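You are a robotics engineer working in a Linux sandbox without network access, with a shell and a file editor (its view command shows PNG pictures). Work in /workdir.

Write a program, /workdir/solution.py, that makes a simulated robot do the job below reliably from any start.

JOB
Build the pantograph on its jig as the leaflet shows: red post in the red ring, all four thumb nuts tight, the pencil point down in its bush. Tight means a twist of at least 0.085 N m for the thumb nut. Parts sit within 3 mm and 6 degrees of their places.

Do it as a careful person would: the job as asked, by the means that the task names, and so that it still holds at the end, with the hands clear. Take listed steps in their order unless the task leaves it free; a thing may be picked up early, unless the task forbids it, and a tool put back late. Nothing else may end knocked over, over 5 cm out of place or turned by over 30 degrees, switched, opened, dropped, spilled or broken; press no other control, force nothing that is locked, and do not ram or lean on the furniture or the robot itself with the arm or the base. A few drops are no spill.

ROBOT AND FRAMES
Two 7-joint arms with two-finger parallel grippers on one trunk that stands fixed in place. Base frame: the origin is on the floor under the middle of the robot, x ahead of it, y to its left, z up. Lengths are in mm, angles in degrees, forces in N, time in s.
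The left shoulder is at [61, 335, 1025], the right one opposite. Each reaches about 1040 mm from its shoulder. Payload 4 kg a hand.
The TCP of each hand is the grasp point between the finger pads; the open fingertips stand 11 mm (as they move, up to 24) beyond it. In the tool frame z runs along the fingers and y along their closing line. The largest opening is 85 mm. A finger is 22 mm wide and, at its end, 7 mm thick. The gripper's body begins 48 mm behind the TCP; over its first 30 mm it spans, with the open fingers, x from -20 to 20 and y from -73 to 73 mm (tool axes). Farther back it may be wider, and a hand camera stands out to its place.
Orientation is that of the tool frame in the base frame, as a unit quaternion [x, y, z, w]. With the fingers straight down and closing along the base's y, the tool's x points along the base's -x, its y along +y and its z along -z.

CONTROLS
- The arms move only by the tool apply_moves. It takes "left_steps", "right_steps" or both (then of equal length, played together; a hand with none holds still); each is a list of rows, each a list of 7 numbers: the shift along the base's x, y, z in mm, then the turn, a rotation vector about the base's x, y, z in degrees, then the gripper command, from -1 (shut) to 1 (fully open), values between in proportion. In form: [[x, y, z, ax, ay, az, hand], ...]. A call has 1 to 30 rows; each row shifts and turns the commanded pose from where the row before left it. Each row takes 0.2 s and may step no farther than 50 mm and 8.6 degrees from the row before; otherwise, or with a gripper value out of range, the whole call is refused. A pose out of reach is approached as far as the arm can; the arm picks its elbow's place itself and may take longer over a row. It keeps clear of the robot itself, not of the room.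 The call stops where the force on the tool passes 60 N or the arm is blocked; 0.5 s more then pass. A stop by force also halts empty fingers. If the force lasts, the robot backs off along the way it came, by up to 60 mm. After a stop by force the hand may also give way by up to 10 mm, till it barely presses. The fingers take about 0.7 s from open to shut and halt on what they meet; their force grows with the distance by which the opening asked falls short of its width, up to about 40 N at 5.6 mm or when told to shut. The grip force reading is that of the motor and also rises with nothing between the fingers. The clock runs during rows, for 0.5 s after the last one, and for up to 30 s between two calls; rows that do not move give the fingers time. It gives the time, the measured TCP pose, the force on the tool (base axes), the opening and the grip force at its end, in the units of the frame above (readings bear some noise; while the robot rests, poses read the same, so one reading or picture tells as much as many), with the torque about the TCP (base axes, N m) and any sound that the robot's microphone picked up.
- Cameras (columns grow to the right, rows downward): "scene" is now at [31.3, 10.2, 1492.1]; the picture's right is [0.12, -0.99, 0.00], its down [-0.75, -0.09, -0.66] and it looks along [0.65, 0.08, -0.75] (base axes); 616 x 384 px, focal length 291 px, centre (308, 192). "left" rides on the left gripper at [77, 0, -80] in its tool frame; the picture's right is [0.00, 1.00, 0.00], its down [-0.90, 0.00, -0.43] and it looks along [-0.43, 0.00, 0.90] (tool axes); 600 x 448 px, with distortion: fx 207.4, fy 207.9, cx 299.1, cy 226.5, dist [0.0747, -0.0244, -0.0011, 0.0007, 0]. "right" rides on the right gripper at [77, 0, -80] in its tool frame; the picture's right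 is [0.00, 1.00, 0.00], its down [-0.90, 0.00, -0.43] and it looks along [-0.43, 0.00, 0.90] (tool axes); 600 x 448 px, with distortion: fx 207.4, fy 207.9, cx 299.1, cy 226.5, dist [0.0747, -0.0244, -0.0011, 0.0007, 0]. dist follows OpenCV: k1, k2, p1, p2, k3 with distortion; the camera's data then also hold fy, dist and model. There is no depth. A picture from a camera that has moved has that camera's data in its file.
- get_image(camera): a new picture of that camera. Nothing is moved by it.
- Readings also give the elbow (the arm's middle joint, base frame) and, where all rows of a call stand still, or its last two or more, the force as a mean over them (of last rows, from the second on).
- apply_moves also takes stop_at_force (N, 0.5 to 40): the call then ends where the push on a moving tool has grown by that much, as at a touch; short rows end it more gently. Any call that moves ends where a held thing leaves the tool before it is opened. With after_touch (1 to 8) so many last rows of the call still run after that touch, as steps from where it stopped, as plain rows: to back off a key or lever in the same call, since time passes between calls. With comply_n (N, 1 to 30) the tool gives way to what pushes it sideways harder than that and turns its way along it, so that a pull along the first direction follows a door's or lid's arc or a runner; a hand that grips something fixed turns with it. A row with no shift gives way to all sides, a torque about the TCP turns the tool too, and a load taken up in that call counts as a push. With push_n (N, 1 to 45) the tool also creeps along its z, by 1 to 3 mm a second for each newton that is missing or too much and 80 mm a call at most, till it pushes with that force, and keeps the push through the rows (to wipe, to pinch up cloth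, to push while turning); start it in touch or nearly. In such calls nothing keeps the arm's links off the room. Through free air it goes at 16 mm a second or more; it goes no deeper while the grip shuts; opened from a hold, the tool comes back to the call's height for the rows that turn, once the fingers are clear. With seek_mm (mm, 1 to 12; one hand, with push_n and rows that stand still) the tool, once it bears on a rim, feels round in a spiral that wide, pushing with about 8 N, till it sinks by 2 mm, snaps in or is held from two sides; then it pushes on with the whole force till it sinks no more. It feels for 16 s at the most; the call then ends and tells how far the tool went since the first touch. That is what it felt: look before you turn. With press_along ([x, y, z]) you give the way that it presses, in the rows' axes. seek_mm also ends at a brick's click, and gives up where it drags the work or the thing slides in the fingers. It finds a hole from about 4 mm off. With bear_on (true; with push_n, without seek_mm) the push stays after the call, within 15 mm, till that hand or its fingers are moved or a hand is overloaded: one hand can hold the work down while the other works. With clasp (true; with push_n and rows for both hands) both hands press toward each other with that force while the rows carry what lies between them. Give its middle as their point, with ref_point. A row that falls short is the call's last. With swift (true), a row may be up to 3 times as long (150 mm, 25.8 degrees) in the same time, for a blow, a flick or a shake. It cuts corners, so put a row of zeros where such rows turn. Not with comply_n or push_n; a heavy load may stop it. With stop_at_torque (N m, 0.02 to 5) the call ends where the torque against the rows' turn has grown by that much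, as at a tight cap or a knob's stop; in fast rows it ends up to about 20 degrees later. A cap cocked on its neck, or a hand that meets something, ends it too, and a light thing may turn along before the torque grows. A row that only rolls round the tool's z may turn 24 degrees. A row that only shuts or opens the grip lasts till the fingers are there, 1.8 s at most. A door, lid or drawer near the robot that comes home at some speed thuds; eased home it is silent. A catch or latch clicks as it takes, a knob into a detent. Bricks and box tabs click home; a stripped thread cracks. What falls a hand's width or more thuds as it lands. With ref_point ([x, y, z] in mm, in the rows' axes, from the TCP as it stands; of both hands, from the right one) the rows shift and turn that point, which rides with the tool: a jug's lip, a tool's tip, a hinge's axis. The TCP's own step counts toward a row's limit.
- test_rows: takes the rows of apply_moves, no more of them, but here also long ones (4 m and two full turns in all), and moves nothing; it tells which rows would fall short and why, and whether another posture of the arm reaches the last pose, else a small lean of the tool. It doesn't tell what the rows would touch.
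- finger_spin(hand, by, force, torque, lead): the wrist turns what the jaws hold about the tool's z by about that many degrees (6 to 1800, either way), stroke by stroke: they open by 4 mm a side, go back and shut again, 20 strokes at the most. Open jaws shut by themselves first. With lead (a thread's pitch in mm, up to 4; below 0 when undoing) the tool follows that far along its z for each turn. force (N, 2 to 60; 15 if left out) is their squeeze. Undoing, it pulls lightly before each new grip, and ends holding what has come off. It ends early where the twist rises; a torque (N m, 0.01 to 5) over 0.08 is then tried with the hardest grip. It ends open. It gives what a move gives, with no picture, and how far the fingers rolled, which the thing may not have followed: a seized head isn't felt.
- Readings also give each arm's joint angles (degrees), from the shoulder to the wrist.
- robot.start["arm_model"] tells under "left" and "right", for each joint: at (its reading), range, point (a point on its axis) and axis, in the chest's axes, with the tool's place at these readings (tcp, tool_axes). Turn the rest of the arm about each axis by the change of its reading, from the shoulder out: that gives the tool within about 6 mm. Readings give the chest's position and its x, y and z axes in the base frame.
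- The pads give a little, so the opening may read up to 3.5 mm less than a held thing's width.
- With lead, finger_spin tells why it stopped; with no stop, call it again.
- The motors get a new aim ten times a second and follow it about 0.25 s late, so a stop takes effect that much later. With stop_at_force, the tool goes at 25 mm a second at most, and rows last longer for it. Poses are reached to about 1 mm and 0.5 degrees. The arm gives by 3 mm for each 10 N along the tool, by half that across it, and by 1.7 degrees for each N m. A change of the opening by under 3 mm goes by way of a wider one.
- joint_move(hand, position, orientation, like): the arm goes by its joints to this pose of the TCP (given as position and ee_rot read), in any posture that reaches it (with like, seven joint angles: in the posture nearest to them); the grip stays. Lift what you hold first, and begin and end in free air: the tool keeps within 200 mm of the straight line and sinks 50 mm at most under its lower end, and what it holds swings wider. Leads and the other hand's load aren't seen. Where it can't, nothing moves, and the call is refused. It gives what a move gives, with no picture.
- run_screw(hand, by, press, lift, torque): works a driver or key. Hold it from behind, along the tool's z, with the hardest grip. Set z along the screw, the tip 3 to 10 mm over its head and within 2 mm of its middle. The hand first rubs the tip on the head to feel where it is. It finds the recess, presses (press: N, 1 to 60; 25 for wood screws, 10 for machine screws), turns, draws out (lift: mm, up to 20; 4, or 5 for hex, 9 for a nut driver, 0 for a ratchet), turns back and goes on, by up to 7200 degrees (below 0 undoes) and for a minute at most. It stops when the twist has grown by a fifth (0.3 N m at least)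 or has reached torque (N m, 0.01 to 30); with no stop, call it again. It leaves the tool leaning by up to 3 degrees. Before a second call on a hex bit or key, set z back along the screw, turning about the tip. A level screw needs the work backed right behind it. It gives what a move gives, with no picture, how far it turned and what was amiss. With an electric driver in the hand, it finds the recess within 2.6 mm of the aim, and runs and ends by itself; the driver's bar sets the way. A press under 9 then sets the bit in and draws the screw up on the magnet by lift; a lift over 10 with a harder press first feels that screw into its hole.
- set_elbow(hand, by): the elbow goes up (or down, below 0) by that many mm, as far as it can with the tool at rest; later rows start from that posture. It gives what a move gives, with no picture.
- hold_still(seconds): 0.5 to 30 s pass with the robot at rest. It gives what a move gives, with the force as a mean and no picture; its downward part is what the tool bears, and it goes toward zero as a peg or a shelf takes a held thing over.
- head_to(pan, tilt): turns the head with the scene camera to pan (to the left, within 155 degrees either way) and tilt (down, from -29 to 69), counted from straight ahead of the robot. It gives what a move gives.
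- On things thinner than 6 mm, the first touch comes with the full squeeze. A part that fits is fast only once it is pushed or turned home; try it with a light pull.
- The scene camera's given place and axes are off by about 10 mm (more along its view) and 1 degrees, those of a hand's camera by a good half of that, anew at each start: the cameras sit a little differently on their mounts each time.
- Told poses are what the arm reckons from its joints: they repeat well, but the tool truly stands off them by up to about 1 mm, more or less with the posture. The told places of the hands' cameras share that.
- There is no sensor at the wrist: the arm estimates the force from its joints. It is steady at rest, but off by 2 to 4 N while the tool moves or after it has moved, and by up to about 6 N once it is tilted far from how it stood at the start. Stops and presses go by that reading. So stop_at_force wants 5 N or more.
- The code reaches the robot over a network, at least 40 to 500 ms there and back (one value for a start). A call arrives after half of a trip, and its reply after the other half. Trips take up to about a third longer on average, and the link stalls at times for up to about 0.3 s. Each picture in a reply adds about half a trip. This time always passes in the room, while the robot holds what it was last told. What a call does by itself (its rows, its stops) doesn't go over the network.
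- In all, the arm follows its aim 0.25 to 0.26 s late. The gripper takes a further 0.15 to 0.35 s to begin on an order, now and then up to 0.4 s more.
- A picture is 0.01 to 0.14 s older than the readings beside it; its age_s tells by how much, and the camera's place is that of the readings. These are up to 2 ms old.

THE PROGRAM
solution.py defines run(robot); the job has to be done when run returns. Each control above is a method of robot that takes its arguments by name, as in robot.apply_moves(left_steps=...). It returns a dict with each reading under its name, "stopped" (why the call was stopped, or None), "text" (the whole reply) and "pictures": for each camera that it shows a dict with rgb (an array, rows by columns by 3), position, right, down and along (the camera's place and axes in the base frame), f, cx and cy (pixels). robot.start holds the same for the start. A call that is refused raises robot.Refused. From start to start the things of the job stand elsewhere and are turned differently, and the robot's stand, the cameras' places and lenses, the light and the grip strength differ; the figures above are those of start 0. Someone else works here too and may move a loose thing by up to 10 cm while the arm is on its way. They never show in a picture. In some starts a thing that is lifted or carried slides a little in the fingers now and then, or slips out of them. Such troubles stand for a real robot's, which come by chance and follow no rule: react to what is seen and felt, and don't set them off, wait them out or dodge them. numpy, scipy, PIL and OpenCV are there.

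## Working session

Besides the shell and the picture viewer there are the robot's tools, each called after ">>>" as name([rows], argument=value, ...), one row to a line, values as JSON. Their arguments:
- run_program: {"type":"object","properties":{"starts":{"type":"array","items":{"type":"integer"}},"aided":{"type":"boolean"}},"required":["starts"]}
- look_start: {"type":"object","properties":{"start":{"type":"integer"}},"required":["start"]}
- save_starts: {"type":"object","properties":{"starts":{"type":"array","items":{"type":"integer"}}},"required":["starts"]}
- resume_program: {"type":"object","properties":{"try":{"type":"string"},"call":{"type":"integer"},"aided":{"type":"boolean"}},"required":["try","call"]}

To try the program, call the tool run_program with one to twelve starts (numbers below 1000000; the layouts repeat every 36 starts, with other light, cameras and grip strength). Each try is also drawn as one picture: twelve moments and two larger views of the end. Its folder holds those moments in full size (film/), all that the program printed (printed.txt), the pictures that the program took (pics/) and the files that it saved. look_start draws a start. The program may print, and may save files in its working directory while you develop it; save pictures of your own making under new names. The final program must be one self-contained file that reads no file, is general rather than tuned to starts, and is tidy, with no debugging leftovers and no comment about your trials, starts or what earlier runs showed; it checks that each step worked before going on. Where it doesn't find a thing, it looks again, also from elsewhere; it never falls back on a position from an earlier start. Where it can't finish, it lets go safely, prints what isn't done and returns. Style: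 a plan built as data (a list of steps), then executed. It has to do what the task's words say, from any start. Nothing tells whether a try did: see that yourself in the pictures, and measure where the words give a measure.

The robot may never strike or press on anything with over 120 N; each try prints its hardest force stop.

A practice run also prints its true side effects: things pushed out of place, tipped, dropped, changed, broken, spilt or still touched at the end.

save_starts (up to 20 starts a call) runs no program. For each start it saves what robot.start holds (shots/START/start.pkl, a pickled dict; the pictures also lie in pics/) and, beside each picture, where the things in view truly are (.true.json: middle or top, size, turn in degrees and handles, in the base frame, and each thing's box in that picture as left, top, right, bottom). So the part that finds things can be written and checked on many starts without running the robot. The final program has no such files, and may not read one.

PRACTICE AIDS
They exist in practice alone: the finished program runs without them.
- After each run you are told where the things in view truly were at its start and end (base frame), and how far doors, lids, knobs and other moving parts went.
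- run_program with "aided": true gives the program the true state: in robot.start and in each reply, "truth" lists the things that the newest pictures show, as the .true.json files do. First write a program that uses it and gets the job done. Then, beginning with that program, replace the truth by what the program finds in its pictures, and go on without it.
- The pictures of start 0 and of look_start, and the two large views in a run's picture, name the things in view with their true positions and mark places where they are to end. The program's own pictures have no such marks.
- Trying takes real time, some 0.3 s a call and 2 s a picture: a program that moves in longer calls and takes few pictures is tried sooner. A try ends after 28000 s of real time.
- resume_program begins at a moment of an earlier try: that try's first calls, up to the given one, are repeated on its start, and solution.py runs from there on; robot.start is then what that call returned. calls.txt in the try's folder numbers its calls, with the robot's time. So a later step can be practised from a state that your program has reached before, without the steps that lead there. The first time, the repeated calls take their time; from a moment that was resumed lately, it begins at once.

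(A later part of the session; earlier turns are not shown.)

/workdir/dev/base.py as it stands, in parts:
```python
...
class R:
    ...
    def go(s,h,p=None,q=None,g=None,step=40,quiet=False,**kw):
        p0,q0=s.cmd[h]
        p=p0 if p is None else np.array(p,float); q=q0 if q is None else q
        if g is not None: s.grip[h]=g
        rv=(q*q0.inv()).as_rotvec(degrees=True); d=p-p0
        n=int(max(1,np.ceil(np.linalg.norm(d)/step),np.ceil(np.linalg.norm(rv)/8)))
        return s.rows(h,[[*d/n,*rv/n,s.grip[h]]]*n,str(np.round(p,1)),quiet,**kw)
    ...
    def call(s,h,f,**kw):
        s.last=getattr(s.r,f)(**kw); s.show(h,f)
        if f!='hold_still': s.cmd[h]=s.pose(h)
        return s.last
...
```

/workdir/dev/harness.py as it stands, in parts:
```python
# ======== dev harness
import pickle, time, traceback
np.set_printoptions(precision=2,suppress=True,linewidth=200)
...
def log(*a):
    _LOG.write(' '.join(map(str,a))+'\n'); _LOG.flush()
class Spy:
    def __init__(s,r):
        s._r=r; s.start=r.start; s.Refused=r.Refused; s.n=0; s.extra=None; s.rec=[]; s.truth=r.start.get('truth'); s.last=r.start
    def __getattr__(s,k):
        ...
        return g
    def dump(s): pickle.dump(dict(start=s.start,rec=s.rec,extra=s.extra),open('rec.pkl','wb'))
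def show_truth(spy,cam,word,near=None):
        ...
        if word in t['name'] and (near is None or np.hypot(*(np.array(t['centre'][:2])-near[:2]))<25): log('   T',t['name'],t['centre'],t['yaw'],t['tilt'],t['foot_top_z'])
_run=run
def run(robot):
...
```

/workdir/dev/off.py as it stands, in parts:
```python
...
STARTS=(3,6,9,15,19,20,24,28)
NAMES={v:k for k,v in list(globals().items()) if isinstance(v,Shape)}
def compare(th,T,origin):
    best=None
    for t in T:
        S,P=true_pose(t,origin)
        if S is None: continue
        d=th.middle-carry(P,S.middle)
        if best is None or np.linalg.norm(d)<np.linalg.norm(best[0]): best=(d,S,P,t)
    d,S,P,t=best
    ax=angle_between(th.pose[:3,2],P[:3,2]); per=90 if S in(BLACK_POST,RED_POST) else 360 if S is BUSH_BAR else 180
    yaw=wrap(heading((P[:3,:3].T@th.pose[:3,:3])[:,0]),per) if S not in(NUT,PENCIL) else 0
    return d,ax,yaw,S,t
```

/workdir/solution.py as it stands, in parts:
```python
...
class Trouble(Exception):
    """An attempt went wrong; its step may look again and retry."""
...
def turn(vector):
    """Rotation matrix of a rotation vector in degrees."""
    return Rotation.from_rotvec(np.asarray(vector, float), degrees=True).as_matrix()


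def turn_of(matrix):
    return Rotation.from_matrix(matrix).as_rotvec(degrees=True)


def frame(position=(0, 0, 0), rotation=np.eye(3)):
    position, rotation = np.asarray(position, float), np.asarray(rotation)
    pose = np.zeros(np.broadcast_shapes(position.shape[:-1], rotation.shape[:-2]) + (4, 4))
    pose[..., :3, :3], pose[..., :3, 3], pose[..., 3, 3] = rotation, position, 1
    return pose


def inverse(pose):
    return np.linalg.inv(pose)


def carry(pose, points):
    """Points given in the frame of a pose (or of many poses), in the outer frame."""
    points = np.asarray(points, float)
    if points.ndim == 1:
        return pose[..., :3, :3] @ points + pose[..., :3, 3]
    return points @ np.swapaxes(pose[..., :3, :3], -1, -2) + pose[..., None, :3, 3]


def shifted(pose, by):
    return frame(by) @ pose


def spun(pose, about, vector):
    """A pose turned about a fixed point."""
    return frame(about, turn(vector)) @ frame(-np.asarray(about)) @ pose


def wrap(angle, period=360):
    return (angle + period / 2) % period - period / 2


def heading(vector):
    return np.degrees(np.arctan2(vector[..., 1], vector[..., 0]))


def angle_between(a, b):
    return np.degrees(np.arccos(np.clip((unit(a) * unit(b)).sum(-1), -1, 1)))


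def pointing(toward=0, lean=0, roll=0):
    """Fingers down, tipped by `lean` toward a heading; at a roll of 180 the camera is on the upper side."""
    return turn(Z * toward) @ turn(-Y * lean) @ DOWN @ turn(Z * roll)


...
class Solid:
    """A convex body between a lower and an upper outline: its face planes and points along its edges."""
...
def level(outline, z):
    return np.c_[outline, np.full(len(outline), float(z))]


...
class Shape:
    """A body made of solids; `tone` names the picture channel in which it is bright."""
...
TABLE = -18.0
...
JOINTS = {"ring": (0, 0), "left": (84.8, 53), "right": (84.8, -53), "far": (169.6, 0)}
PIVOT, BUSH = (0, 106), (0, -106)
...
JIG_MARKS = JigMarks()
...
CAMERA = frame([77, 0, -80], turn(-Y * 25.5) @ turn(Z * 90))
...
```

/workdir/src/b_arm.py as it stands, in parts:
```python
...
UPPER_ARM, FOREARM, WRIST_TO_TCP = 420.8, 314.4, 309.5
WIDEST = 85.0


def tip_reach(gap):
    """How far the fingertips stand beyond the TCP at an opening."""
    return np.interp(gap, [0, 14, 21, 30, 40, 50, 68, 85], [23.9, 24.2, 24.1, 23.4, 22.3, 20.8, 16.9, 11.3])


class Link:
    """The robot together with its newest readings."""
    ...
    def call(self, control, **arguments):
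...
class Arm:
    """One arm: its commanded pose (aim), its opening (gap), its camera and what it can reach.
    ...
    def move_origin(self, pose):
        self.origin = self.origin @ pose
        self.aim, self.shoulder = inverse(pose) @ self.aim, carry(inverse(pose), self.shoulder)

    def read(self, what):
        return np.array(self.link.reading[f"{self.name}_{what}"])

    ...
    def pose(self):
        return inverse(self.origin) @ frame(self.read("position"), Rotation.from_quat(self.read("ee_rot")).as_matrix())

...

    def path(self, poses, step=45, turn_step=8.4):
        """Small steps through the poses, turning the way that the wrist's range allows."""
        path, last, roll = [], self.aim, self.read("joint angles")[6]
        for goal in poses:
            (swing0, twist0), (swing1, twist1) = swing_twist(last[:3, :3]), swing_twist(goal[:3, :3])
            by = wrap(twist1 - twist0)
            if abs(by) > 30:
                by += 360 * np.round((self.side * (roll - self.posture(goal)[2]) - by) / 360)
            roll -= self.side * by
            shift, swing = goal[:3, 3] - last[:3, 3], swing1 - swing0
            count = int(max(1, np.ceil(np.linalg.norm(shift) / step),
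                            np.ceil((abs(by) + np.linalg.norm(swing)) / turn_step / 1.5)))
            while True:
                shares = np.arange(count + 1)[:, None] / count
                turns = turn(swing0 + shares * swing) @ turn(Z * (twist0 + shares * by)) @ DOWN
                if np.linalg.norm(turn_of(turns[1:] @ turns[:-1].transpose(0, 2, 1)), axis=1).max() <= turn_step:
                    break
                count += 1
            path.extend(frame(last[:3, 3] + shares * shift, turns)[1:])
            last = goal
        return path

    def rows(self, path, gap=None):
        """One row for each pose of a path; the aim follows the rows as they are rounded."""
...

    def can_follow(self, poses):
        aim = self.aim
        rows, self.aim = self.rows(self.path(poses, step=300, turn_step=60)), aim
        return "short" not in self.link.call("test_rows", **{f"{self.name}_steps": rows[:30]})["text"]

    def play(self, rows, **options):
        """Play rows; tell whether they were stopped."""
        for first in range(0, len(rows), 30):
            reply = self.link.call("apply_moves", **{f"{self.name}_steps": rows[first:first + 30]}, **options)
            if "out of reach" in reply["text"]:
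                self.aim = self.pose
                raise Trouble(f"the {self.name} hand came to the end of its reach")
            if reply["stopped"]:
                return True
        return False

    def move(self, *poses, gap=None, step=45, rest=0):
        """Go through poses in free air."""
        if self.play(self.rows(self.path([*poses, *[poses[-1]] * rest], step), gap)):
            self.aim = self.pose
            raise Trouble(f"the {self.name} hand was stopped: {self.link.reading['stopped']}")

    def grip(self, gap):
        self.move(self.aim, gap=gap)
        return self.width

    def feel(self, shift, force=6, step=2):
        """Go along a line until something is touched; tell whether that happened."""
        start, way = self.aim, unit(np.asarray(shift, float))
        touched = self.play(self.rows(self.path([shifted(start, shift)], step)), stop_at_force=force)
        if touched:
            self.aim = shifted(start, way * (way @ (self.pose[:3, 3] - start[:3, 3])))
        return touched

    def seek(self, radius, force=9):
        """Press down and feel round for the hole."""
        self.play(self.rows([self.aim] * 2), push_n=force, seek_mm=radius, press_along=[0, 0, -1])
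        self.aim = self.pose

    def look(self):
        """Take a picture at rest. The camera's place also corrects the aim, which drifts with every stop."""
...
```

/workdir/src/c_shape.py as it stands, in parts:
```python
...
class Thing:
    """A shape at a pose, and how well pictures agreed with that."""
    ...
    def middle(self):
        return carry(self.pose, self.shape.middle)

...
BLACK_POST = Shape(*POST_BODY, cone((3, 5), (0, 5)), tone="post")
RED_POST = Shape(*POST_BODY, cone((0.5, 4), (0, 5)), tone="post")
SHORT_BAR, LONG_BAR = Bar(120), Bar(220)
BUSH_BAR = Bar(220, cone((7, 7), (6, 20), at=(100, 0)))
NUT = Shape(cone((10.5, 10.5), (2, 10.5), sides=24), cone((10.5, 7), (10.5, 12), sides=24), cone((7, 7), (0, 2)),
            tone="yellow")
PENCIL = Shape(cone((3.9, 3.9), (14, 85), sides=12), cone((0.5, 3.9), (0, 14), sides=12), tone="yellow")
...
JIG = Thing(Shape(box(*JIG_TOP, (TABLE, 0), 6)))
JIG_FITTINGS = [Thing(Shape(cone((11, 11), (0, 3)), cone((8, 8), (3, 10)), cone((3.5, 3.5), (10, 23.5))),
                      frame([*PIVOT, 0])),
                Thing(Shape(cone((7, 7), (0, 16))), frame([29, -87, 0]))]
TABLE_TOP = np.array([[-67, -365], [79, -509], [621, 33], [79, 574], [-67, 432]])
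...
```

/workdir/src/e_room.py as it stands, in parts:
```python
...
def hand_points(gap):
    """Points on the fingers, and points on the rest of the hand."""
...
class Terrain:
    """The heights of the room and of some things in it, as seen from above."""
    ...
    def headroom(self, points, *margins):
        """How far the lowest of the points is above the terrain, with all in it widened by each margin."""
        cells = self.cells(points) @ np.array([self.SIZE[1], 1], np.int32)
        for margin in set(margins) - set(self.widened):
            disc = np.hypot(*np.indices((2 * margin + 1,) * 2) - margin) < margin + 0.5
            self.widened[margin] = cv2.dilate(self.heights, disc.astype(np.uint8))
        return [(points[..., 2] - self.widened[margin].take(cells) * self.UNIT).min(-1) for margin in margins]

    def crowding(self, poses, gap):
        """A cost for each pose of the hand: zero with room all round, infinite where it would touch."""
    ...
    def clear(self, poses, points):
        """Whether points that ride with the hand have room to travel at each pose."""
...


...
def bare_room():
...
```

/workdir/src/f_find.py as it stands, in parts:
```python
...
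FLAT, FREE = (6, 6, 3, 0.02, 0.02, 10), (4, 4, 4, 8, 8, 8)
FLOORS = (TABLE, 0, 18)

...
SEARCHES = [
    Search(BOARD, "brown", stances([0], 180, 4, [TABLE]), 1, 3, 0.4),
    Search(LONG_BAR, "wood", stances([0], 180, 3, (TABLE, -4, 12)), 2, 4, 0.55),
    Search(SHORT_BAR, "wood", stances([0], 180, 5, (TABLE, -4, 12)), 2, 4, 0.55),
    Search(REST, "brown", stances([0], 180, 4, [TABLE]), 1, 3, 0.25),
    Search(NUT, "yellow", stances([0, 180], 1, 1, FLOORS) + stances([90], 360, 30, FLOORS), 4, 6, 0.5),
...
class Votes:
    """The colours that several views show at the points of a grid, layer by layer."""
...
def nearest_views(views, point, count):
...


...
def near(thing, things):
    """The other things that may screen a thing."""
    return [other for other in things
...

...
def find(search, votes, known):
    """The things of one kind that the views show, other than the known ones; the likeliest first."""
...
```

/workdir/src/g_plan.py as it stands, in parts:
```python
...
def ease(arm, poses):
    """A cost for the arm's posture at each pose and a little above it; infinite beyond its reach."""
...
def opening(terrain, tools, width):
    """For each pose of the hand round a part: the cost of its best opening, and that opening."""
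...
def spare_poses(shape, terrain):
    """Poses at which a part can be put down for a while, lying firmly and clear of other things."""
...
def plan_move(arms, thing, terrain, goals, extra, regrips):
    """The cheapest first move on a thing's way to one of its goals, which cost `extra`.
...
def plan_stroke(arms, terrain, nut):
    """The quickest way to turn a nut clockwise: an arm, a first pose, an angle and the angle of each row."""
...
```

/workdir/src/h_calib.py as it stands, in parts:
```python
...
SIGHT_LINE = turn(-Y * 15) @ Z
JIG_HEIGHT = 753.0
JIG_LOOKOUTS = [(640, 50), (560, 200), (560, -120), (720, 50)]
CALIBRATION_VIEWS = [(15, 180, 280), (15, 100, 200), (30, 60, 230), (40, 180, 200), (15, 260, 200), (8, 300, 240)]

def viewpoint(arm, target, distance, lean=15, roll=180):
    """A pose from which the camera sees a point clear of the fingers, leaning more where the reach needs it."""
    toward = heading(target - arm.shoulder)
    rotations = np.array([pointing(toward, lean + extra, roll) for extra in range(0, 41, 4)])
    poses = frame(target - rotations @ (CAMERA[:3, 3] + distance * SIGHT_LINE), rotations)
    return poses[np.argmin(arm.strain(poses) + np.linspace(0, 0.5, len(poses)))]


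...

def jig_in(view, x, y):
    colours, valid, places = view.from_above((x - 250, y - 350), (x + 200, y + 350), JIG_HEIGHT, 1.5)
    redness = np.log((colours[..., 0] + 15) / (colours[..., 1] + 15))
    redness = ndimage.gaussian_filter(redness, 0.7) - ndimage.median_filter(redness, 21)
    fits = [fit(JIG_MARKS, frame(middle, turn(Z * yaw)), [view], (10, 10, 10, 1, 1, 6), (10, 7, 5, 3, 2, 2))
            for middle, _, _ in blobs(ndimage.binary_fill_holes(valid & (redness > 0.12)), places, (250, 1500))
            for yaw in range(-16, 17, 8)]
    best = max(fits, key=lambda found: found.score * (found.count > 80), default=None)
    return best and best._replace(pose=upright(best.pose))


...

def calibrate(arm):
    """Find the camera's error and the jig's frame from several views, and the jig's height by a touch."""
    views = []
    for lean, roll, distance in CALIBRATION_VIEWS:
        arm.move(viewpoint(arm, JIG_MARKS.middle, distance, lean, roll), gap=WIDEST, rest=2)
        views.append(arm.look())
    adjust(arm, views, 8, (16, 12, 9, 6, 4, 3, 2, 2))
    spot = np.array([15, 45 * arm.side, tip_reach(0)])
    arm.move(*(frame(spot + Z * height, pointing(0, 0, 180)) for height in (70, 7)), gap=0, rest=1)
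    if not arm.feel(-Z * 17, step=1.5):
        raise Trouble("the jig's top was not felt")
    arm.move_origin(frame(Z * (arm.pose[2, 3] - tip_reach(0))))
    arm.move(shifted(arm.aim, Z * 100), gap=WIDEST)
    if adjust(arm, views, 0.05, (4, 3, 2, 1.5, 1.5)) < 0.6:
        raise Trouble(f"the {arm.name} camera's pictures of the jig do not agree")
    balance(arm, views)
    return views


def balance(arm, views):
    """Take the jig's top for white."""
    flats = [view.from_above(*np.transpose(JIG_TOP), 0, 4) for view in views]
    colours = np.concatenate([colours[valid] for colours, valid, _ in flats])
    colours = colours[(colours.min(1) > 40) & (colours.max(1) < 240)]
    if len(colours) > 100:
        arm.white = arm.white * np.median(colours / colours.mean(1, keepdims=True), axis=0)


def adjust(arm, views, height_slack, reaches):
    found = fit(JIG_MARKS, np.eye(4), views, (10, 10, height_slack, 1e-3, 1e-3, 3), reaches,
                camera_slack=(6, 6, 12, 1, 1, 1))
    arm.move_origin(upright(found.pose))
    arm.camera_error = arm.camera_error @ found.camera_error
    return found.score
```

```bash
cd /workdir && python3 - <<'E'
def sub(f,a,b):
    s=open(f).read(); assert s.count(a)==1,(f,a,s.count(a)); open(f,'w').write(s.replace(a,b))
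sub('src/b_arm.py','''    def path(self, poses, step=45, turn_step=8.4):
        """Small steps through the poses, turning the way that the wrist's range allows."""
        path, last, roll = [], self.aim, self.read("joint angles")[6]
        for goal in poses:''','''    def path(self, poses, step=45):
        """Small steps from the first pose through the others, turning the way that the wrist's range allows."""
        path, roll = [], self.read("joint angles")[6]
        for last, goal in zip(poses, poses[1:]):''')
sub('src/b_arm.py','/ turn_step / 1.5)))','/ TURN_STEP / 1.5)))')
sub('src/b_arm.py','.max() <= turn_step:','.max() <= TURN_STEP:')
sub('src/b_arm.py','''turns)[1:])
            last = goal
''','''turns)[1:])
''')
sub('src/b_arm.py','WIDEST = 85.0\n','WIDEST = 85.0\nTURN_STEP = 8.4\n')
s=open('src/b_arm.py').read(); a=s.index('    def can_follow'); b=s.index('    def play(')
s=s[:a]+s[b:]
a=s.index('    def move(self'); b=s.index('    def grip(')
s=s[:a]+'''    def glide(self, rows):
        """Play rows that should meet nothing."""
        if self.play(rows):
            self.aim = self.pose
            raise Trouble(f"the {self.name} hand was stopped: {self.link.reading['stopped']}")

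    def move(self, pose, gap=None, step=45, rest=0):
        self.glide(self.rows(self.path([self.aim, pose], step) + [pose] * rest, gap))

'''+s[b:]
s=s.replace('self.path([shifted(start, shift)], step)','self.path([start, shifted(start, shift)], step)')
open('src/b_arm.py','w').write(s)

s=open('src/h_calib.py').read()
a=s.index('def viewpoint('); b=s.index('def jig_in(')
s=s[:a]+'''def viewpoints(arm, target, distance, lean=15, roll=180):
    """Poses from which the camera sees a point clear of the fingers, those nearest to the wish first."""
    changes = np.array(list(product((0, -30, 30), range(0, 41, 5), (0, -35, 35, -70, 70))))
    rotations = np.array([pointing(*angles) for angles in changes + [heading(target - arm.shoulder), lean, roll]])
    poses = frame(target - rotations @ (CAMERA[:3, 3] + distance * SIGHT_LINE), rotations)
    strain = arm.strain(poses)
    order = np.argsort(strain + abs(changes) @ [1 / 50, 1 / 80, 1 / 80])
    return poses[order[strain[order] < 0.9]]


def parked(arm):
    return inverse(arm.origin) @ frame([400, 400 * arm.side, 1000], pointing(0, 0, 180 + 60 * arm.side))


def find_jig(arm):
    """Look down from one place after another till a red patch proves to be the jig's ring."""
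    for x, y in JIG_LOOKOUTS:
        arm.move(viewpoints(arm, np.array([x, y, JIG_HEIGHT]), 340)[0], rest=1)
        best = jig_in(arm.look(), x, y)
        if best and best.score > 0.55:
            return best.pose
    raise Trouble("the jig is not to be seen")


'''+s[b:]
a=s.index('def calibrate('); b=s.index('def balance(')
s=s[:a]+s[b:]
s=s.replace('''def adjust(arm, views, height_slack, reaches):
''','''def adjust(arm, views, height_slack, reaches):
    """Correct the jig's frame and the camera's place on its mount, so that all views agree on the jig."""
''')
open('src/h_calib.py','w').write(s)
E
cat > src/i_bench.py <<'E'
# ---------------------------------------------------------------- moving and looking at the bench

STATIONS = {"left": [(100, 40), (-20, 100), (90, 200), (90, 330)],
            "right": [(90, -60), (-20, -40), (10, -190), (30, -330), (160, -290), (150, -190)]}
SEARCH_AREA = (-100, -520), (330, 580)
UNSEEN = Thing(Shape(Solid(level(TABLE_TOP, TABLE), level(TABLE_TOP, 85), 1e3)))


def raised(pose, height):
    return shifted(pose, Z * max(height - pose[2, 3], 0))


def lies_square(thing):
    """Whether a thing stands upright or lies flat."""
    return abs(wrap(angle_between(thing.pose[:3, 2], Z), 90)) < 1


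class Bench:
    """The arms, the things that lie loose (None while they have to be looked for) and the parts built in."""

    def __init__(self, robot):
        self.link = Link(robot)
        self.arms = [Arm(self.link, name) for name in ("left", "right")]
        self.busy, self.loose, self.built, self.views, self.surveys = None, None, [], [], 0

    def things(self, without=None):
        return [thing for thing in (self.loose or []) + self.built if thing is not without]

    def terrain(self, without=None):
        if self.loose is None:
            return unseen_room()
        return Terrain(self.things(without), bare_room())

    def use(self, arm):
        """Only one arm at a time works over the table."""
        if self.busy not in (arm, None):
            self.travel(self.busy, parked(self.busy), WIDEST)
        self.busy = arm

    def route(self, arm, goal, points, terrain):
        """Poses that lead over whatever stands in the way, no higher than needed."""
        start, hub = arm.aim, np.array([20, 30 * arm.side, -100])
        limit = max(1.2, arm.strain(start) + 0.05)
        for turns in ([], [start[:3, :3], goal[:3, :3]], [pointing(0, 0, 180)]):
            for height in np.arange(min(start[2, 3], goal[2, 3]), 320, 8):
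                stops = [raised(pose, height) for pose in (start, *(frame(hub, each) for each in turns), goal)]
                path = np.array([stops[0], *arm.path(stops, 12)])
                if terrain.clear(path, points).all():
                    if arm.strain(path).max() < limit:
                        return stops
                    break
        raise Trouble(f"the {arm.name} hand has no clear way")

    def travel(self, arm, goal, gap=None, move=None):
        """Up, across and down to a pose; `move` tells what the hand carries."""
        self.use(arm)
        gap = arm.gap if gap is None else gap
        if move:
            points = np.vstack([*hand_points(round(move.width)), carry(inverse(move.hold), move.thing.shape.cloud)])
        else:
            points = np.vstack([*hand_points(round(gap)), *hand_points(round(arm.gap))])
        stops = self.route(arm, goal, points, self.terrain(move and move.thing))
        up = arm.path([arm.aim, stops[0], stops[0]], 15) if stops[0][2, 3] > arm.aim[2, 3] else []
        down = arm.path([stops[-1], stops[-1], goal], 15) if stops[-1][2, 3] > goal[2, 3] else []
        arm.glide(arm.rows(up) + arm.rows(arm.path(stops, 30 if move else 45) + down + [goal] * 2, gap))

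    def look_at(self, arm, target, distance, lean=15, roll=180):
        poses = viewpoints(arm, np.asarray(target, float), distance, lean, roll)
        poses = poses[self.terrain().clear(shifted(poses, -Z * 10), np.vstack(hand_points(round(WIDEST))))]
        if not len(poses):
            raise Trouble(f"the {arm.name} camera finds no place to look from")
        self.travel(arm, poses[0], WIDEST)
        return arm.look()

    def locate_jig(self):
        left, right = self.arms
        right.move(parked(right))
        self.busy = left
        left.move_origin(find_jig(left))
        self.calibrate(left)
        right.move_origin(inverse(right.origin) @ left.origin)
        self.calibrate(right)

    def calibrate(self, arm):
        """Find the camera's error and the jig's frame from several views, and the jig's height by a touch."""
        views = [self.look_at(arm, JIG_MARKS.middle, distance, lean, roll)
                 for lean, roll, distance in CALIBRATION_VIEWS]
        adjust(arm, views, 8, (16, 12, 9, 6, 4, 3, 2, 2))
        self.travel(arm, frame([15, 45 * arm.side, tip_reach(0) + 8], pointing(0, 0, 180)), 0)
        touched, height = arm.feel(-Z * 18, step=1.5), arm.pose[2, 3] - tip_reach(0)
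        arm.move(shifted(arm.aim, Z * 20), step=10)
        if not touched or height > 6:
            raise Trouble("the jig's top was not felt where it was seen")
        arm.move_origin(frame(Z * height))
        if adjust(arm, views, 0.05, (4, 3, 2, 1.5, 1.5)) < 0.55:
            raise Trouble(f"the {arm.name} camera's pictures of the jig do not agree")
        balance(arm, views)
        self.views += views

    def survey(self):
        """Look over the whole table, each time from other places, and find all that is not built in."""
        aside = turn(Z * 140 * self.surveys) @ X * 25 * (self.surveys > 0)
        views, self.views, self.loose, self.surveys = self.views, [], None, self.surveys + 1
        for arm in sorted(self.arms, key=lambda arm: arm is not self.busy):
            views += [self.look_at(arm, level([spot], TABLE)[0] + aside, 250, 15, 180 + aside[1])
                      for spot in STATIONS[arm.name]]
        votes, self.loose = Votes(views, *SEARCH_AREA), []
        for search in SEARCHES:
            wanted = search.most - sum(TWINS.get(part.shape, part.shape) is search.shape for part in self.built)
            found = find(search, votes, [JIG, *JIG_FITTINGS, *self.things()])[:wanted] if wanted else []
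            self.loose += found
            for thing in found:
                if search.colour == "post" and (thing.score < 0.45 or not lies_square(thing)):
                    self.look_closer(thing, search, views)
        for thing in self.loose:
            self.ground(thing, views)

    def look_closer(self, thing, search, views):
        """Find a doubtful or tilted thing anew in close pictures."""
        arm = self.arms[int(thing.middle[1] < 60)]
        close = [self.look_at(arm, thing.middle, 160, lean, roll) for lean, roll in ((20, 110), (35, 180), (20, 250))]
        self.loose.remove(thing)
        votes = Votes(close + nearest_views(views, thing.middle, 1), thing.middle[:2] - 45, thing.middle[:2] + 45)
        found = find(search._replace(most=1), votes, [JIG, *JIG_FITTINGS, *self.things()])
        self.loose += [thing for thing in found[:1] if thing.score > 0.38]

    def ground(self, thing, views):
        """A thing rests on what is under it, which tells its height better than pictures do."""
        cloud = thing.cloud
        drop = self.terrain(thing).headroom(cloud[cloud[:, 2] < cloud[:, 2].min() + 1], 0)[0]
        if lies_square(thing) and abs(drop) < 5:
            thing.pose = fit(thing.shape, shifted(thing.pose, -Z * drop), nearest_views(views, thing.middle, 5),
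                             GROUNDED, (3, 2, 1.5), self.screens(thing)).pose

    def screens(self, thing):
        return near(thing, [JIG, *JIG_FITTINGS, *self.things()])


@lru_cache(maxsize=None)
def unseen_room():
    return Terrain([UNSEEN], bare_room())


E
cat > src/j_job.py <<'E'
# ---------------------------------------------------------------- building

HOVER = 45
NUT_TRAVEL = 6.0  # from resting on the stud to seated, at a pitch of 1 mm
TIGHT = 0.13


class Builder(Bench):
    """The skills that the plan's steps call."""

    def __init__(self, robot):
        super().__init__(robot)
        self.carried = None

    def choose_move(self, part):
        """The best next move for any loose thing that can become this part."""
        if self.loose is None:
            self.survey()
        things = [thing for thing in self.loose if thing.shape is part.shape]
        if not things:
            raise Trouble(f"no loose {KINDS[part.shape].name} is to be seen")
        lifts = np.array((0, 2.5, 5) if part.shape.tone == "post" else (0,))
        goals = shifted(part.pose, Z * lifts[:, None])
        for regrips in range(3):
            move = min((plan_move(self.arms, thing, self.terrain(thing), goals, lifts / 4, regrips)
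                        for thing in things), key=lambda move: move.cost)
            if move.cost < (regrips + 1) * (REGRIP_COST + 2.5):
                break
        if np.isinf(move.cost):
            raise Trouble(f"there is no room to grip the {KINDS[part.shape].name}")
        return move

    def pick(self, move):
        """Look once more from just above the thing, go down round it and shut the fingers."""
        arm, thing, name = move.arm, move.thing, KINDS[move.thing.shape].name
        terrain, tool = self.terrain(thing), thing.pose @ move.hold
        hovers = np.array([tool @ frame(-Z * HOVER), shifted(tool, Z * HOVER)])
        gap = opening(terrain, tool[None], move.width)[1][0]
        self.travel(arm, hovers[np.argmin(terrain.crowding(hovers, gap) > 1)], gap)
        found = fit(thing.shape, thing.pose, [arm.look()], GROUNDED, (6, 4, 3, 2, 1.5), self.screens(thing))
        if found.score < 0.3 or np.linalg.norm(carry(found.pose, thing.shape.heart) - thing.heart) > 5:
            raise Trouble(f"the {name} is no longer where it was")
        thing.pose = found.pose
        tool = thing.pose @ move.hold
        arm.move(raised(tool, arm.aim[2, 3]), step=15)
        arm.move(shifted(tool, Z * 22), step=10, rest=1)
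        if arm.feel(-Z * 22, 8, 4):
            if arm.aim[2, 3] > tool[2, 3] + 2:
                raise Trouble(f"the fingers met something over the {name}")
            arm.move(shifted(arm.aim, Z * 0.7))
        self.carried = move
        arm.grip(0)
        self.check_held(move)

    def check_held(self, move):
        if abs(move.arm.width - move.width) > 2.2:
            self.carried = None
            raise Trouble(f"the {KINDS[move.thing.shape].name} is not rightly between the fingers")

    def put(self, move):
        """Carry the thing to the end of a move, lower it by feel and let go."""
        arm, thing, tool = move.arm, move.thing, move.end @ move.hold
        terrain = self.terrain(thing)
        above = 6 + max(0, -terrain.headroom(carry(move.end, thing.shape.cloud), 5)[0])
        self.travel(arm, shifted(tool, Z * above), move=move)
        self.check_held(move)
        arm.look()
        arm.move(shifted(tool, Z * above), rest=1)
        beyond, leeway = (4, 1.2) if thing.shape is NUT else (0.5, 3)
        if arm.feel(-Z * (above + beyond), 7) and move.final and arm.aim[2, 3] > tool[2, 3] + leeway:
            arm.seek(3)
            if arm.aim[2, 3] > tool[2, 3] + leeway:
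                raise Trouble(f"the {KINDS[thing.shape].name} does not go in")
        arm.grip(opening(terrain, tool[None], move.width)[1][0])
        self.carried, thing.pose = None, move.end
        arm.move(shifted(arm.aim, Z * HOVER), step=9, rest=2)

    def put_aside(self, move):
        """Put the thing down where there is room, holding it as it is held."""
        shape, terrain = move.thing.shape, self.terrain(move.thing)
        poses = np.reshape(spare_poses(shape, terrain), (-1, 1, 4, 4)) @ KINDS[shape].symmetries
        poses = np.vstack([poses.reshape(-1, 4, 4), move.thing.pose[None]])
        costs = ease(move.arm, poses @ move.hold) + opening(terrain, poses @ move.hold, move.width)[0]
        costs += np.linalg.norm((poses @ move.hold - move.arm.aim)[:, :3, 3], axis=1) / 300
        self.put(move._replace(end=poses[np.argmin(costs)], final=False))

    def offset(self, part, arm):
        """How far from its place pictures show a part; infinite if they do not show it there."""
        views = [self.look_at(arm, part.middle, 120 + part.shape.radius, 30, roll) for roll in (150, 210)]
        found = best_of(fit(part.shape, shifted(part.pose, Z * lift), views, SEATED, (5, 4, 3, 2, 1.5),
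                            near(part, [JIG, *JIG_FITTINGS, *self.built])) for lift in (0, 6, 12))
        shifts = carry(found.pose, part.shape.corners) - carry(part.pose, part.shape.corners)
        return np.linalg.norm(shifts, axis=1).max() if found.score > 0.35 else np.inf

    def set_in(self, part, again=False):
        """Bring a part to its place and see that it sits there."""
        if not (again and self.offset(part, self.busy) < 3):
            for _ in range(4):
                move = self.choose_move(part)
                self.pick(move)
                self.put(move)
                if move.final:
                    break
            if not move.final or self.offset(part, move.arm) > 3:
                raise Trouble(f"the {KINDS[part.shape].name} does not sit in its place")
            self.loose.remove(move.thing)
        self.built.append(part)

    def fasten(self, nut, again=False):
        """Set a thumb nut on its stud, run it down and tighten it."""
        loose_nut = Thing(NUT, shifted(nut.pose, Z * NUT_TRAVEL))
        if not (again and self.offset(nut, self.busy) < NUT_TRAVEL + 2):
            self.set_in(loose_nut)
            self.built.remove(loose_nut)
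        self.built.append(nut)
        try:
            self.screw(nut)
        except Trouble:
            self.built.remove(nut)
            raise

    def screw(self, nut):
        stroke = plan_stroke(self.arms, Terrain(self.things(nut), bare_room()), nut)
        arm, axis, left = stroke.arm, nut.pose[:3, 3], NUT_TRAVEL
        self.travel(arm, shifted(stroke.start, Z * (left + 18)), NUT_OPEN)
        arm.look()
        arm.move(shifted(stroke.start, Z * (left + 18)))
        if arm.feel(-Z * 18, 8, 4):
            raise Trouble("the fingers met something over the thumb nut")
        angles, back = np.arange(stroke.step, stroke.angle + 1, stroke.step)[:, None], []
        for turns in (NUT_TRAVEL + 0.4, 1.5, 1.5, 3):
            for _ in range(int(np.ceil(turns * 360 / stroke.angle))):
                start, left = shifted(stroke.start, Z * left), max(left - stroke.angle / 360, 0)
                ahead = spun(start, axis, -Z * angles)
                arm.glide(arm.rows([*back, start], NUT_OPEN) + arm.rows([start, *ahead], NUT_LIGHT))
                if arm.width < NUT_LIGHT + 0.7:
                    raise Trouble("the thumb nut is not between the fingers")
                back = [*ahead[::-1], start]
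            arm.glide(arm.rows([*back, stroke.start], NUT_OPEN))
            twist, back = self.tighten(arm, axis), []
            arm.move(stroke.start)
            if twist > TIGHT:
                break
        arm.move(shifted(arm.aim, Z * HOVER), step=9)
        if twist <= TIGHT or self.offset(nut, arm) > 3:
            raise Trouble("the thumb nut does not come tight on its seat")

    def tighten(self, arm, axis):
        """Turn with the hardest grip till the pads slip; the twist is what the wrist sheds as they open."""
        arm.grip(0)
        arm.glide(arm.rows(spun(arm.aim, axis, -Z * np.arange(4, 33, 4)[:, None])))
        self.link.call("hold_still", seconds=0.8)
        loaded = arm.read("torque")[2]
        arm.grip(NUT_OPEN)
        self.link.call("hold_still", seconds=0.8)
        return loaded - arm.read("torque")[2]

    def recover(self):
        """After a trouble: put down what is held, lift the hand clear and forget where things lay."""
        arm, move = self.busy, self.carried
        if move:
            try:
                self.put_aside(move)
            except Trouble:
                arm.feel(-Z * (arm.aim[2, 3] - TABLE), 7, 4)
        self.carried, self.loose = None, None
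        arm.grip(min(max(arm.gap, arm.width + 6), WIDEST))
        arm.move(raised(arm.aim, min(arm.aim[2, 3] + HOVER, 120)), step=9)


# ---------------------------------------------------------------- the plan

def post_at(shape, joint):
    return Thing(shape, frame([*JOINTS[joint], -14]))


def bar_between(shape, start, end, height):
    return Thing(shape, frame([*np.add(start, end) / 2, height], turn(Z * heading(np.subtract(end, start)))))


Step = namedtuple("Step", "task skill part")
LOWER, UPPER = 10, 16
PLAN = [
    Step("set the red post in the red ring", Builder.set_in, post_at(RED_POST, "ring")),
    *(Step(f"set a black post in the {joint} pocket", Builder.set_in, post_at(BLACK_POST, joint))
      for joint in ("far", "left", "right")),
    Step("lay the plain long bar on the pivot, the left post and the far post", Builder.set_in,
         bar_between(LONG_BAR, PIVOT, JOINTS["far"], LOWER)),
    Step("lay a short bar on the red post and the right post", Builder.set_in,
         bar_between(SHORT_BAR, JOINTS["ring"], JOINTS["right"], LOWER)),
    Step("lay a short bar on the red post and the left post", Builder.set_in,
         bar_between(SHORT_BAR, JOINTS["ring"], JOINTS["left"], UPPER)),
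    Step("lay the long bar with the bush on the far post and the right post", Builder.set_in,
         bar_between(BUSH_BAR, JOINTS["far"], BUSH, UPPER)),
    *(Step(f"screw a thumb nut tight on the {joint} post", Builder.fasten, Thing(NUT, frame([*place, 23])))
      for joint, place in JOINTS.items()),
    Step("set the pencil in the bush, point down", Builder.set_in, Thing(PENCIL, frame([*BUSH, 0]))),
]
ATTEMPTS = 6


def carry_out(builder, step):
    """Try a step till its check says that it is done."""
    for attempt in range(ATTEMPTS):
        try:
            if attempt:
                builder.recover()
            step.skill(builder, step.part, again=attempt > 0)
            return True
        except Trouble as trouble:
            print(f"Trying to {step.task}: {trouble}.")
    return False


def run(robot):
    builder, undone = Builder(robot), list(PLAN)
    try:
        builder.locate_jig()
        while undone and carry_out(builder, undone[0]):
            undone.pop(0)
        if undone:
            builder.recover()
        builder.use(None)
    except Trouble as trouble:
        print(f"Stopped: {trouble}.")
    print("\n".join(f"Not done: {step.task}." for step in undone) or "The pantograph is built.")
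E
python3 - <<'E'
def sub(f,a,b):
    s=open(f).read(); assert s.count(a)==1,(f,a,s.count(a)); open(f,'w').write(s.replace(a,b))
sub('/workdir/src/f_find.py','FLOORS = (TABLE, 0, 18)','GROUNDED, SEATED = (3, 3, 0.1, 0.02, 0.02, 4), (1.5, 1.5, 6, 3, 3, 3)\nTWINS = {RED_POST: BLACK_POST, BUSH_BAR: LONG_BAR}\nFLOORS = (TABLE, 0, 18)')
s=open('/workdir/dev/harness.py').read()
a=s.index('_run=run')
s=s[:a]+'''NAMES={v:k for k,v in list(globals().items()) if isinstance(v,Shape)}
def vec(p): return np.r_[p[:3,3],turn_of(p[:3,:3])]
def note(kind,**k): SPY.notes.append((SPY.n,kind,k))
def th_desc(t): return f'{NAMES.get(t.shape)} {t.score:.2f} {t.middle.round(1)} tilt {angle_between(t.pose[:3,2],Z):.0f}'
def wrap_method(cls,name,before=None,after=None):
    f=getattr(cls,name)
    def g(self,*a,**k):
        if before: before(self,*a,**k)
        r=f(self,*a,**k)
        if after: after(r,self,*a,**k)
        return r
    setattr(cls,name,g)
def mv(kind):
    def f(self,m):
        log(kind.upper(),th_desc(m.thing),m.arm.name,f'cost {m.cost:.1f} w{m.width} final {m.final} tool',(m.thing.pose@m.hold)[:3,3],'->',(m.end@m.hold)[:3,3],'lean %.0f>%.0f'%tuple(angle_between((p@m.hold)[:3,2],-Z) for p in (m.thing.pose,m.end)))
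        note(kind,shape=NAMES[m.thing.shape],pose=m.thing.pose,hold=m.hold,end=m.end,arm=m.arm.name,final=m.final,width=m.width,things=[(NAMES[t.shape],t.pose) for t in self.things(m.thing)])
    return f
wrap_method(Builder,'pick',mv('pick')); wrap_method(Builder,'put',mv('put'))
def _cal(r,self,arm):
    log('CAL',arm.name,arm.origin[:3,3],heading(arm.origin[:3,0]),vec(arm.camera_error),arm.white)
    SPY.extra={a.name:(a.origin,a.camera_error,a.white) for a in self.arms}
wrap_method(Builder,'calibrate',None,_cal)
def _sv(r,self):
    for t in self.loose: log('  SEEN',th_desc(t))
    note('survey',things=[(NAMES[t.shape],t.pose,t.score) for t in self.loose],built=[(NAMES[t.shape],t.pose) for t in self.built])
wrap_method(Builder,'survey',lambda s:(log('SURVEY'),note('survey0')),_sv)
wrap_method(Builder,'look_closer',lambda s,t,*a:log('CLOSER',th_desc(t)))
wrap_method(Builder,'offset',None,lambda r,s,p,a:(log('OFFSET',NAMES[p.shape],round(r,2),'fit',round(LASTBEST[0].score,2),vec(inverse(p.pose)@LASTBEST[0].pose)),note('offset',shape=NAMES[p.shape],pose=p.pose,r=r,built=[(NAMES[t.shape],t.pose) for t in s.built])))
wrap_method(Builder,'tighten',None,lambda r,*a:log('TWIST',round(r,2)))
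wrap_method(Builder,'screw',lambda s,n:log('SCREW',n.pose[:3,3]))
wrap_method(Arm,'feel',None,lambda r,s,*a,**k:log('   felt',r,s.aim[:3,3]))
wrap_method(Arm,'seek',None,lambda r,s,*a,**k:log('   SEEK',s.aim[:3,3]))
LASTBEST=[None]; _best_of=best_of
def best_of(f): LASTBEST[0]=_best_of(f); return LASTBEST[0]
_fit=fit
def fit(model,pose,views,*a,**k):
    r=_fit(model,pose,views,*a,**k)
    if len(views)==1 and model in NAMES and sys._getframe(1).f_code.co_name in('pick','put','check_grip'): log('   FIT',sys._getframe(1).f_code.co_name,round(r.score,2),r.count,carry(r.pose,model.middle)-carry(pose,model.middle),turn_of(r.pose[:3,:3]@pose[:3,:3].T))
    return r
_print=print
def print(*a): _print(f'[{SPY.n}]',*a); log('PRINT',*a)
_run=run
def run(robot):
    global SPY
    SPY=Spy(robot)
    try: _run(SPY)
    except Exception:
        log(traceback.format_exc()); _print('CRASH',traceback.format_exc()[-600:])
    finally: SPY.dump()
'''
s=s.replace('import pickle, time, traceback','import pickle, time, traceback, sys').replace('s.rec=[];','s.rec=[]; s.notes=[];').replace('extra=s.extra)','extra=s.extra,notes=s.notes)')
open('/workdir/dev/harness.py','w').write(s)
E
cat > build.sh <<'E'
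cd /workdir; if [ "$1" = final ]; then cat src/*.py > solution.py; else cat src/*.py $1 dev/harness.py > solution.py; fi; python3 -c "import ast;ast.parse(open('solution.py').read())"
E
bash build.sh; python3 -m pyflakes solution.py 2>&1 | head; cat dev/base.py | head -5
```

```text
python3.13: No module named pyflakes
import numpy as np, cv2, pickle
from scipy.spatial.transform import Rotation as Rot
np.set_printoptions(precision=2,suppress=True,linewidth=200)
DOWN = Rot.from_quat([0,1,0,0])
LOG=open('log.txt','w')
```

```bash
cd /workdir && ls src && python3 - <<'E'
s=open('/workdir/dev/harness.py').read()
if 'STATES' not in s:
    s=s.replace("_print=print","""STATES=[]
_carry_out=carry_out
def carry_out(b,step):
    k=PLAN.index(step); log('STEP',k,step.task)
    note('state',step=k,arms={a.name:dict(origin=a.origin,camera_error=a.camera_error,white=a.white,aim=a.aim,gap=a.gap,shoulder=a.shoulder) for a in b.arms},busy=b.busy and b.busy.name,
         loose=b.loose and [(NAMES[t.shape],t.pose,t.score) for t in b.loose],surveys=b.surveys)
    r=_carry_out(b,step); SPY.dump(); return r
_print=print""")
    open('/workdir/dev/harness.py','w').write(s)
E
bash build.sh; wc -l solution.py
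```

```text
a_head.py
b_arm.py
c_shape.py
d_view.py
e_room.py
f_find.py
g_plan.py
h_calib.py
i_bench.py
j_job.py
1565 solution.py
```

>>> run_program(starts=[0,3,9,19], aided=true)

```text
start 0: the program ran to its end; ended at 12 s after 5 calls; force stops 0; side effects: none; picture: runs/015_start0/film.png
truly, at the start (base frame, mm): black post middle [697.0, -283.0, 758.0], turned -75.0 degrees; black post middle [814.0, -196.0, 758.0], turned -178.0 degrees; black post middle [618.0, -70.0, 758.0], turned -61.0 degrees; red tracer post middle [617.0, -266.0, 742.0], turned -170.0 degrees; plain long bar middle [696.0, 370.0, 752.0], turned -173.0 degrees; short bar middle [701.0, 324.0, 752.0], turned -173.0 degrees; short bar middle [706.0, 278.0, 752.0], turned -173.0 degrees; long bar with bush middle [698.0, 416.0, 759.0], turned -173.0 degrees; short yellow pencil middle [784.0, -158.0, 782.0], turned -89.0 degrees; thumb nut middle [585.0, -135.0, 761.0], turned -89.0 degrees; thumb nut middle [635.0, -134.0, 761.0], turned -89.0 degrees; thumb nut middle [685.0, -133.0, 761.0], turned -89.0 degrees; thumb nut middle [735.0, -132.0, 761.0], turned -89.0 degrees; fittings board middle [685.0, -158.0, 748.0], turned -89.0 degrees
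truly, at the end (base frame, mm): black post middle [697.0, -283.0, 758.0], turned -75.0 degrees; black post middle [814.0, -196.0, 758.0], turned -178.0 degrees; black post middle [618.0, -70.0, 758.0], turned -61.0 degrees; red tracer post middle [617.0, -266.0, 742.0], turned -170.0 degrees; plain long bar middle [696.0, 370.0, 752.0], turned -173.0 degrees; short bar middle [701.0, 324.0, 752.0], turned -173.0 degrees; short bar middle [706.0, 278.0, 752.0], turned -173.0 degrees; long bar with bush middle [698.0, 416.0, 759.0], turned -173.0 degrees; short yellow pencil middle [784.0, -158.0, 782.0], turned -89.0 degrees; thumb nut middle [585.0, -135.0, 761.0], turned -89.0 degrees; thumb nut middle [635.0, -134.0, 761.0], turned -89.0 degrees; thumb nut middle [685.0, -133.0, 761.0], turned -89.0 degrees; thumb nut middle [735.0, -132.0, 761.0], turned -89.0 degrees; leaflet middle [919.0, 106.0, 868.0], turned -90.0 degrees; fittings board middle [685.0, -158.0, 748.0], turned -89.0 degrees; bar rest middle [698.0, 347.0, 742.0], turned -83.0 degrees
[5] Stopped: the left camera finds no place to look from.
[5] Not done: set the red post in the red ring.
Not done: set a black post in the far pocket.
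Not done: set a black post in the left pocket.
Not done: set a black post in the right pocket.
Not done: lay the plain long bar on the pivot, the left post and the far post.
Not done: lay a short bar on the red post and the right post.
Not done: lay a short bar on the red post and the left post.
Not done: lay the long bar with the bush on the far post and the right post.
Not done: screw a thumb nut tight on the ring post.
Not done: screw a thumb nut tight on the left post.
Not done: screw a thumb nut tight on the right post.
Not done: screw a thumb nut tight on the far post.
Not done: set the pencil in the bush, point down.

start 3: the program ran to its end; ended at 13 s after 5 calls; force stops 0; side effects: none; picture: runs/015_start3/film.png
truly, at the start (base frame, mm): black post middle [677.0, -78.0, 752.0], turned 169.0 degrees; black post middle [738.0, -289.0, 758.0], turned -128.0 degrees; black post middle [686.0, -239.0, 758.0], turned 175.0 degrees; red tracer post middle [613.0, -292.0, 742.0], turned -171.0 degrees; plain long bar middle [696.0, 388.0, 752.0], turned -173.0 degrees; short bar middle [702.0, 342.0, 752.0], turned -173.0 degrees; short bar middle [708.0, 297.0, 752.0], turned -173.0 degrees; long bar with bush middle [698.0, 434.0, 759.0], turned -173.0 degrees; short yellow pencil middle [784.0, -145.0, 782.0], turned -96.0 degrees; thumb nut middle [589.0, -97.0, 761.0], turned -96.0 degrees; thumb nut middle [639.0, -103.0, 761.0], turned -96.0 degrees; thumb nut middle [689.0, -108.0, 761.0], turned -96.0 degrees; thumb nut middle [738.0, -113.0, 761.0], turned -96.0 degrees; bar rest middle [699.0, 365.0, 742.0], turned -83.0 degrees; fittings board middle [686.0, -133.0, 748.0], turned -96.0 degrees
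truly, at the end (base frame, mm): black post middle [677.0, -78.0, 752.0], turned 169.0 degrees; black post middle [738.0, -289.0, 758.0], turned -128.0 degrees; black post middle [686.0, -239.0, 758.0], turned 175.0 degrees; red tracer post middle [613.0, -292.0, 742.0], turned -171.0 degrees; plain long bar middle [696.0, 388.0, 752.0], turned -173.0 degrees; short bar middle [702.0, 342.0, 752.0], turned -173.0 degrees; short bar middle [708.0, 297.0, 752.0], turned -173.0 degrees; long bar with bush middle [698.0, 434.0, 759.0], turned -173.0 degrees; short yellow pencil middle [784.0, -145.0, 782.0], turned -96.0 degrees; thumb nut middle [589.0, -97.0, 761.0], turned -96.0 degrees; thumb nut middle [639.0, -103.0, 761.0], turned -96.0 degrees; thumb nut middle [689.0, -108.0, 761.0], turned -96.0 degrees; thumb nut middle [738.0, -113.0, 761.0], turned -96.0 degrees; leaflet middle [919.0, 106.0, 868.0], turned -90.0 degrees; fittings board middle [686.0, -133.0, 748.0], turned -96.0 degrees; bar rest middle [699.0, 365.0, 742.0], turned -83.0 degrees
[5] Stopped: the left camera finds no place to look from.
[5] Not done: set the red post in the red ring.
Not done: set a black post in the far pocket.
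Not done: set a black post in the left pocket.
Not done: set a black post in the right pocket.
Not done: lay the plain long bar on the pivot, the left post and the far post.
Not done: lay a short bar on the red post and the right post.
Not done: lay a short bar on the red post and the left post.
Not done: lay the long bar with the bush on the far post and the right post.
Not done: screw a thumb nut tight on the ring post.
Not done: screw a thumb nut tight on the left post.
Not done: screw a thumb nut tight on the right post.
Not done: screw a thumb nut tight on the far post.
Not done: set the pencil in the bush, point down.

start 9: the program ran to its end; ended at 11 s after 5 calls; force stops 0; side effects: none; picture: runs/015_start9/film.png
truly, at the start (base frame, mm): black post middle [568.0, -221.0, 758.0], turned 25.0 degrees; black post middle [697.0, -240.0, 758.0], turned -137.0 degrees; black post middle [654.0, -259.0, 758.0], turned -58.0 degrees; red tracer post middle [682.0, -70.0, 749.0], turned 64.0 degrees; plain long bar middle [685.0, 373.0, 752.0], turned 163.0 degrees; short bar middle [671.0, 329.0, 752.0], turned 163.0 degrees; short bar middle [658.0, 285.0, 752.0], turned 163.0 degrees; long bar with bush middle [706.0, 414.0, 759.0], turned 163.0 degrees; short yellow pencil middle [793.0, -138.0, 782.0], turned -90.0 degrees; thumb nut middle [594.0, -111.0, 761.0], turned -90.0 degrees; thumb nut middle [644.0, -111.0, 761.0], turned -90.0 degrees; thumb nut middle [694.0, -111.0, 761.0], turned -90.0 degrees; thumb nut middle [744.0, -111.0, 761.0], turned -90.0 degrees; bar rest middle [678.0, 351.0, 742.0], turned -107.0 degrees; fittings board middle [694.0, -136.0, 748.0], turned -90.0 degrees
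truly, at the end (base frame, mm): black post middle [568.0, -221.0, 758.0], turned 25.0 degrees; black post middle [697.0, -240.0, 758.0], turned -137.0 degrees; black post middle [654.0, -259.0, 758.0], turned -58.0 degrees; red tracer post middle [682.0, -70.0, 749.0], turned 64.0 degrees; plain long bar middle [685.0, 373.0, 752.0], turned 163.0 degrees; short bar middle [671.0, 329.0, 752.0], turned 163.0 degrees; short bar middle [658.0, 285.0, 752.0], turned 163.0 degrees; long bar with bush middle [706.0, 414.0, 759.0], turned 163.0 degrees; short yellow pencil middle [793.0, -138.0, 782.0], turned -90.0 degrees; thumb nut middle [594.0, -111.0, 761.0], turned -90.0 degrees; thumb nut middle [644.0, -111.0, 761.0], turned -90.0 degrees; thumb nut middle [694.0, -111.0, 761.0], turned -90.0 degrees; thumb nut middle [744.0, -111.0, 761.0], turned -90.0 degrees; fittings board middle [694.0, -136.0, 748.0], turned -90.0 degrees; leaflet middle [919.0, 106.0, 868.0], turned -90.0 degrees; bar rest middle [678.0, 351.0, 742.0], turned -107.0 degrees
[5] Stopped: the left camera finds no place to look from.
[5] Not done: set the red post in the red ring.
Not done: set a black post in the far pocket.
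Not done: set a black post in the left pocket.
Not done: set a black post in the right pocket.
Not done: lay the plain long bar on the pivot, the left post and the far post.
Not done: lay a short bar on the red post and the right post.
Not done: lay a short bar on the red post and the left post.
Not done: lay the long bar with the bush on the far post and the right post.
Not done: screw a thumb nut tight on the ring post.
Not done: screw a thumb nut tight on the left post.
Not done: screw a thumb nut tight on the right post.
Not done: screw a thumb nut tight on the far post.
Not done: set the pencil in the bush, point down.

start 19: the program ran to its end; ended at 11 s after 5 calls; force stops 0; side effects: none; picture: runs/015_start19/film.png
truly, at the start (base frame, mm): black post middle [575.0, -88.0, 758.0], turned 30.0 degrees; black post middle [594.0, -260.0, 742.0], turned 114.0 degrees; black post middle [574.0, -279.0, 758.0], turned 102.0 degrees; red tracer post middle [552.0, -226.0, 742.0], turned 86.0 degrees; plain long bar middle [681.0, 384.0, 752.0], turned -158.0 degrees; short bar middle [698.0, 341.0, 752.0], turned -158.0 degrees; short bar middle [715.0, 299.0, 752.0], turned -158.0 degrees; long bar with bush middle [671.0, 430.0, 759.0], turned -158.0 degrees; short yellow pencil middle [813.0, -181.0, 782.0], turned -101.0 degrees; thumb nut middle [623.0, -117.0, 761.0], turned -101.0 degrees; thumb nut middle [672.0, -126.0, 761.0], turned -101.0 degrees; thumb nut middle [721.0, -136.0, 761.0], turned -101.0 degrees; thumb nut middle [770.0, -145.0, 761.0], turned -101.0 degrees; bar rest middle [689.0, 363.0, 742.0], turned -68.0 degrees; leaflet middle [919.0, 106.0, 868.0], turned -90.0 degrees
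truly, at the end (base frame, mm): black post middle [575.0, -88.0, 758.0], turned 30.0 degrees; black post middle [594.0, -260.0, 742.0], turned 114.0 degrees; black post middle [574.0, -279.0, 758.0], turned 102.0 degrees; red tracer post middle [552.0, -226.0, 742.0], turned 86.0 degrees; plain long bar middle [681.0, 384.0, 752.0], turned -158.0 degrees; short bar middle [698.0, 341.0, 752.0], turned -158.0 degrees; short bar middle [715.0, 299.0, 752.0], turned -158.0 degrees; long bar with bush middle [671.0, 430.0, 759.0], turned -158.0 degrees; short yellow pencil middle [813.0, -181.0, 782.0], turned -101.0 degrees; thumb nut middle [623.0, -117.0, 761.0], turned -101.0 degrees; thumb nut middle [672.0, -126.0, 761.0], turned -101.0 degrees; thumb nut middle [721.0, -136.0, 761.0], turned -101.0 degrees; thumb nut middle [770.0, -145.0, 761.0], turned -101.0 degrees; leaflet middle [919.0, 106.0, 868.0], turned -90.0 degrees; fittings board middle [716.0, -160.0, 748.0], turned -101.0 degrees; bar rest middle [689.0, 363.0, 742.0], turned -68.0 degrees
[5] Stopped: the left camera finds no place to look from.
[5] Not done: set the red post in the red ring.
Not done: set a black post in the far pocket.
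Not done: set a black post in the left pocket.
Not done: set a black post in the right pocket.
Not done: lay the plain long bar on the pivot, the left post and the far post.
Not done: lay a short bar on the red post and the right post.
Not done: lay a short bar on the red post and the left post.
Not done: lay the long bar with the bush on the far post and the right post.
Not done: screw a thumb nut tight on the ring post.
Not done: screw a thumb nut tight on the left post.
Not done: screw a thumb nut tight on the right post.
Not done: screw a thumb nut tight on the far post.
Not done: set the pencil in the bush, point down.
```

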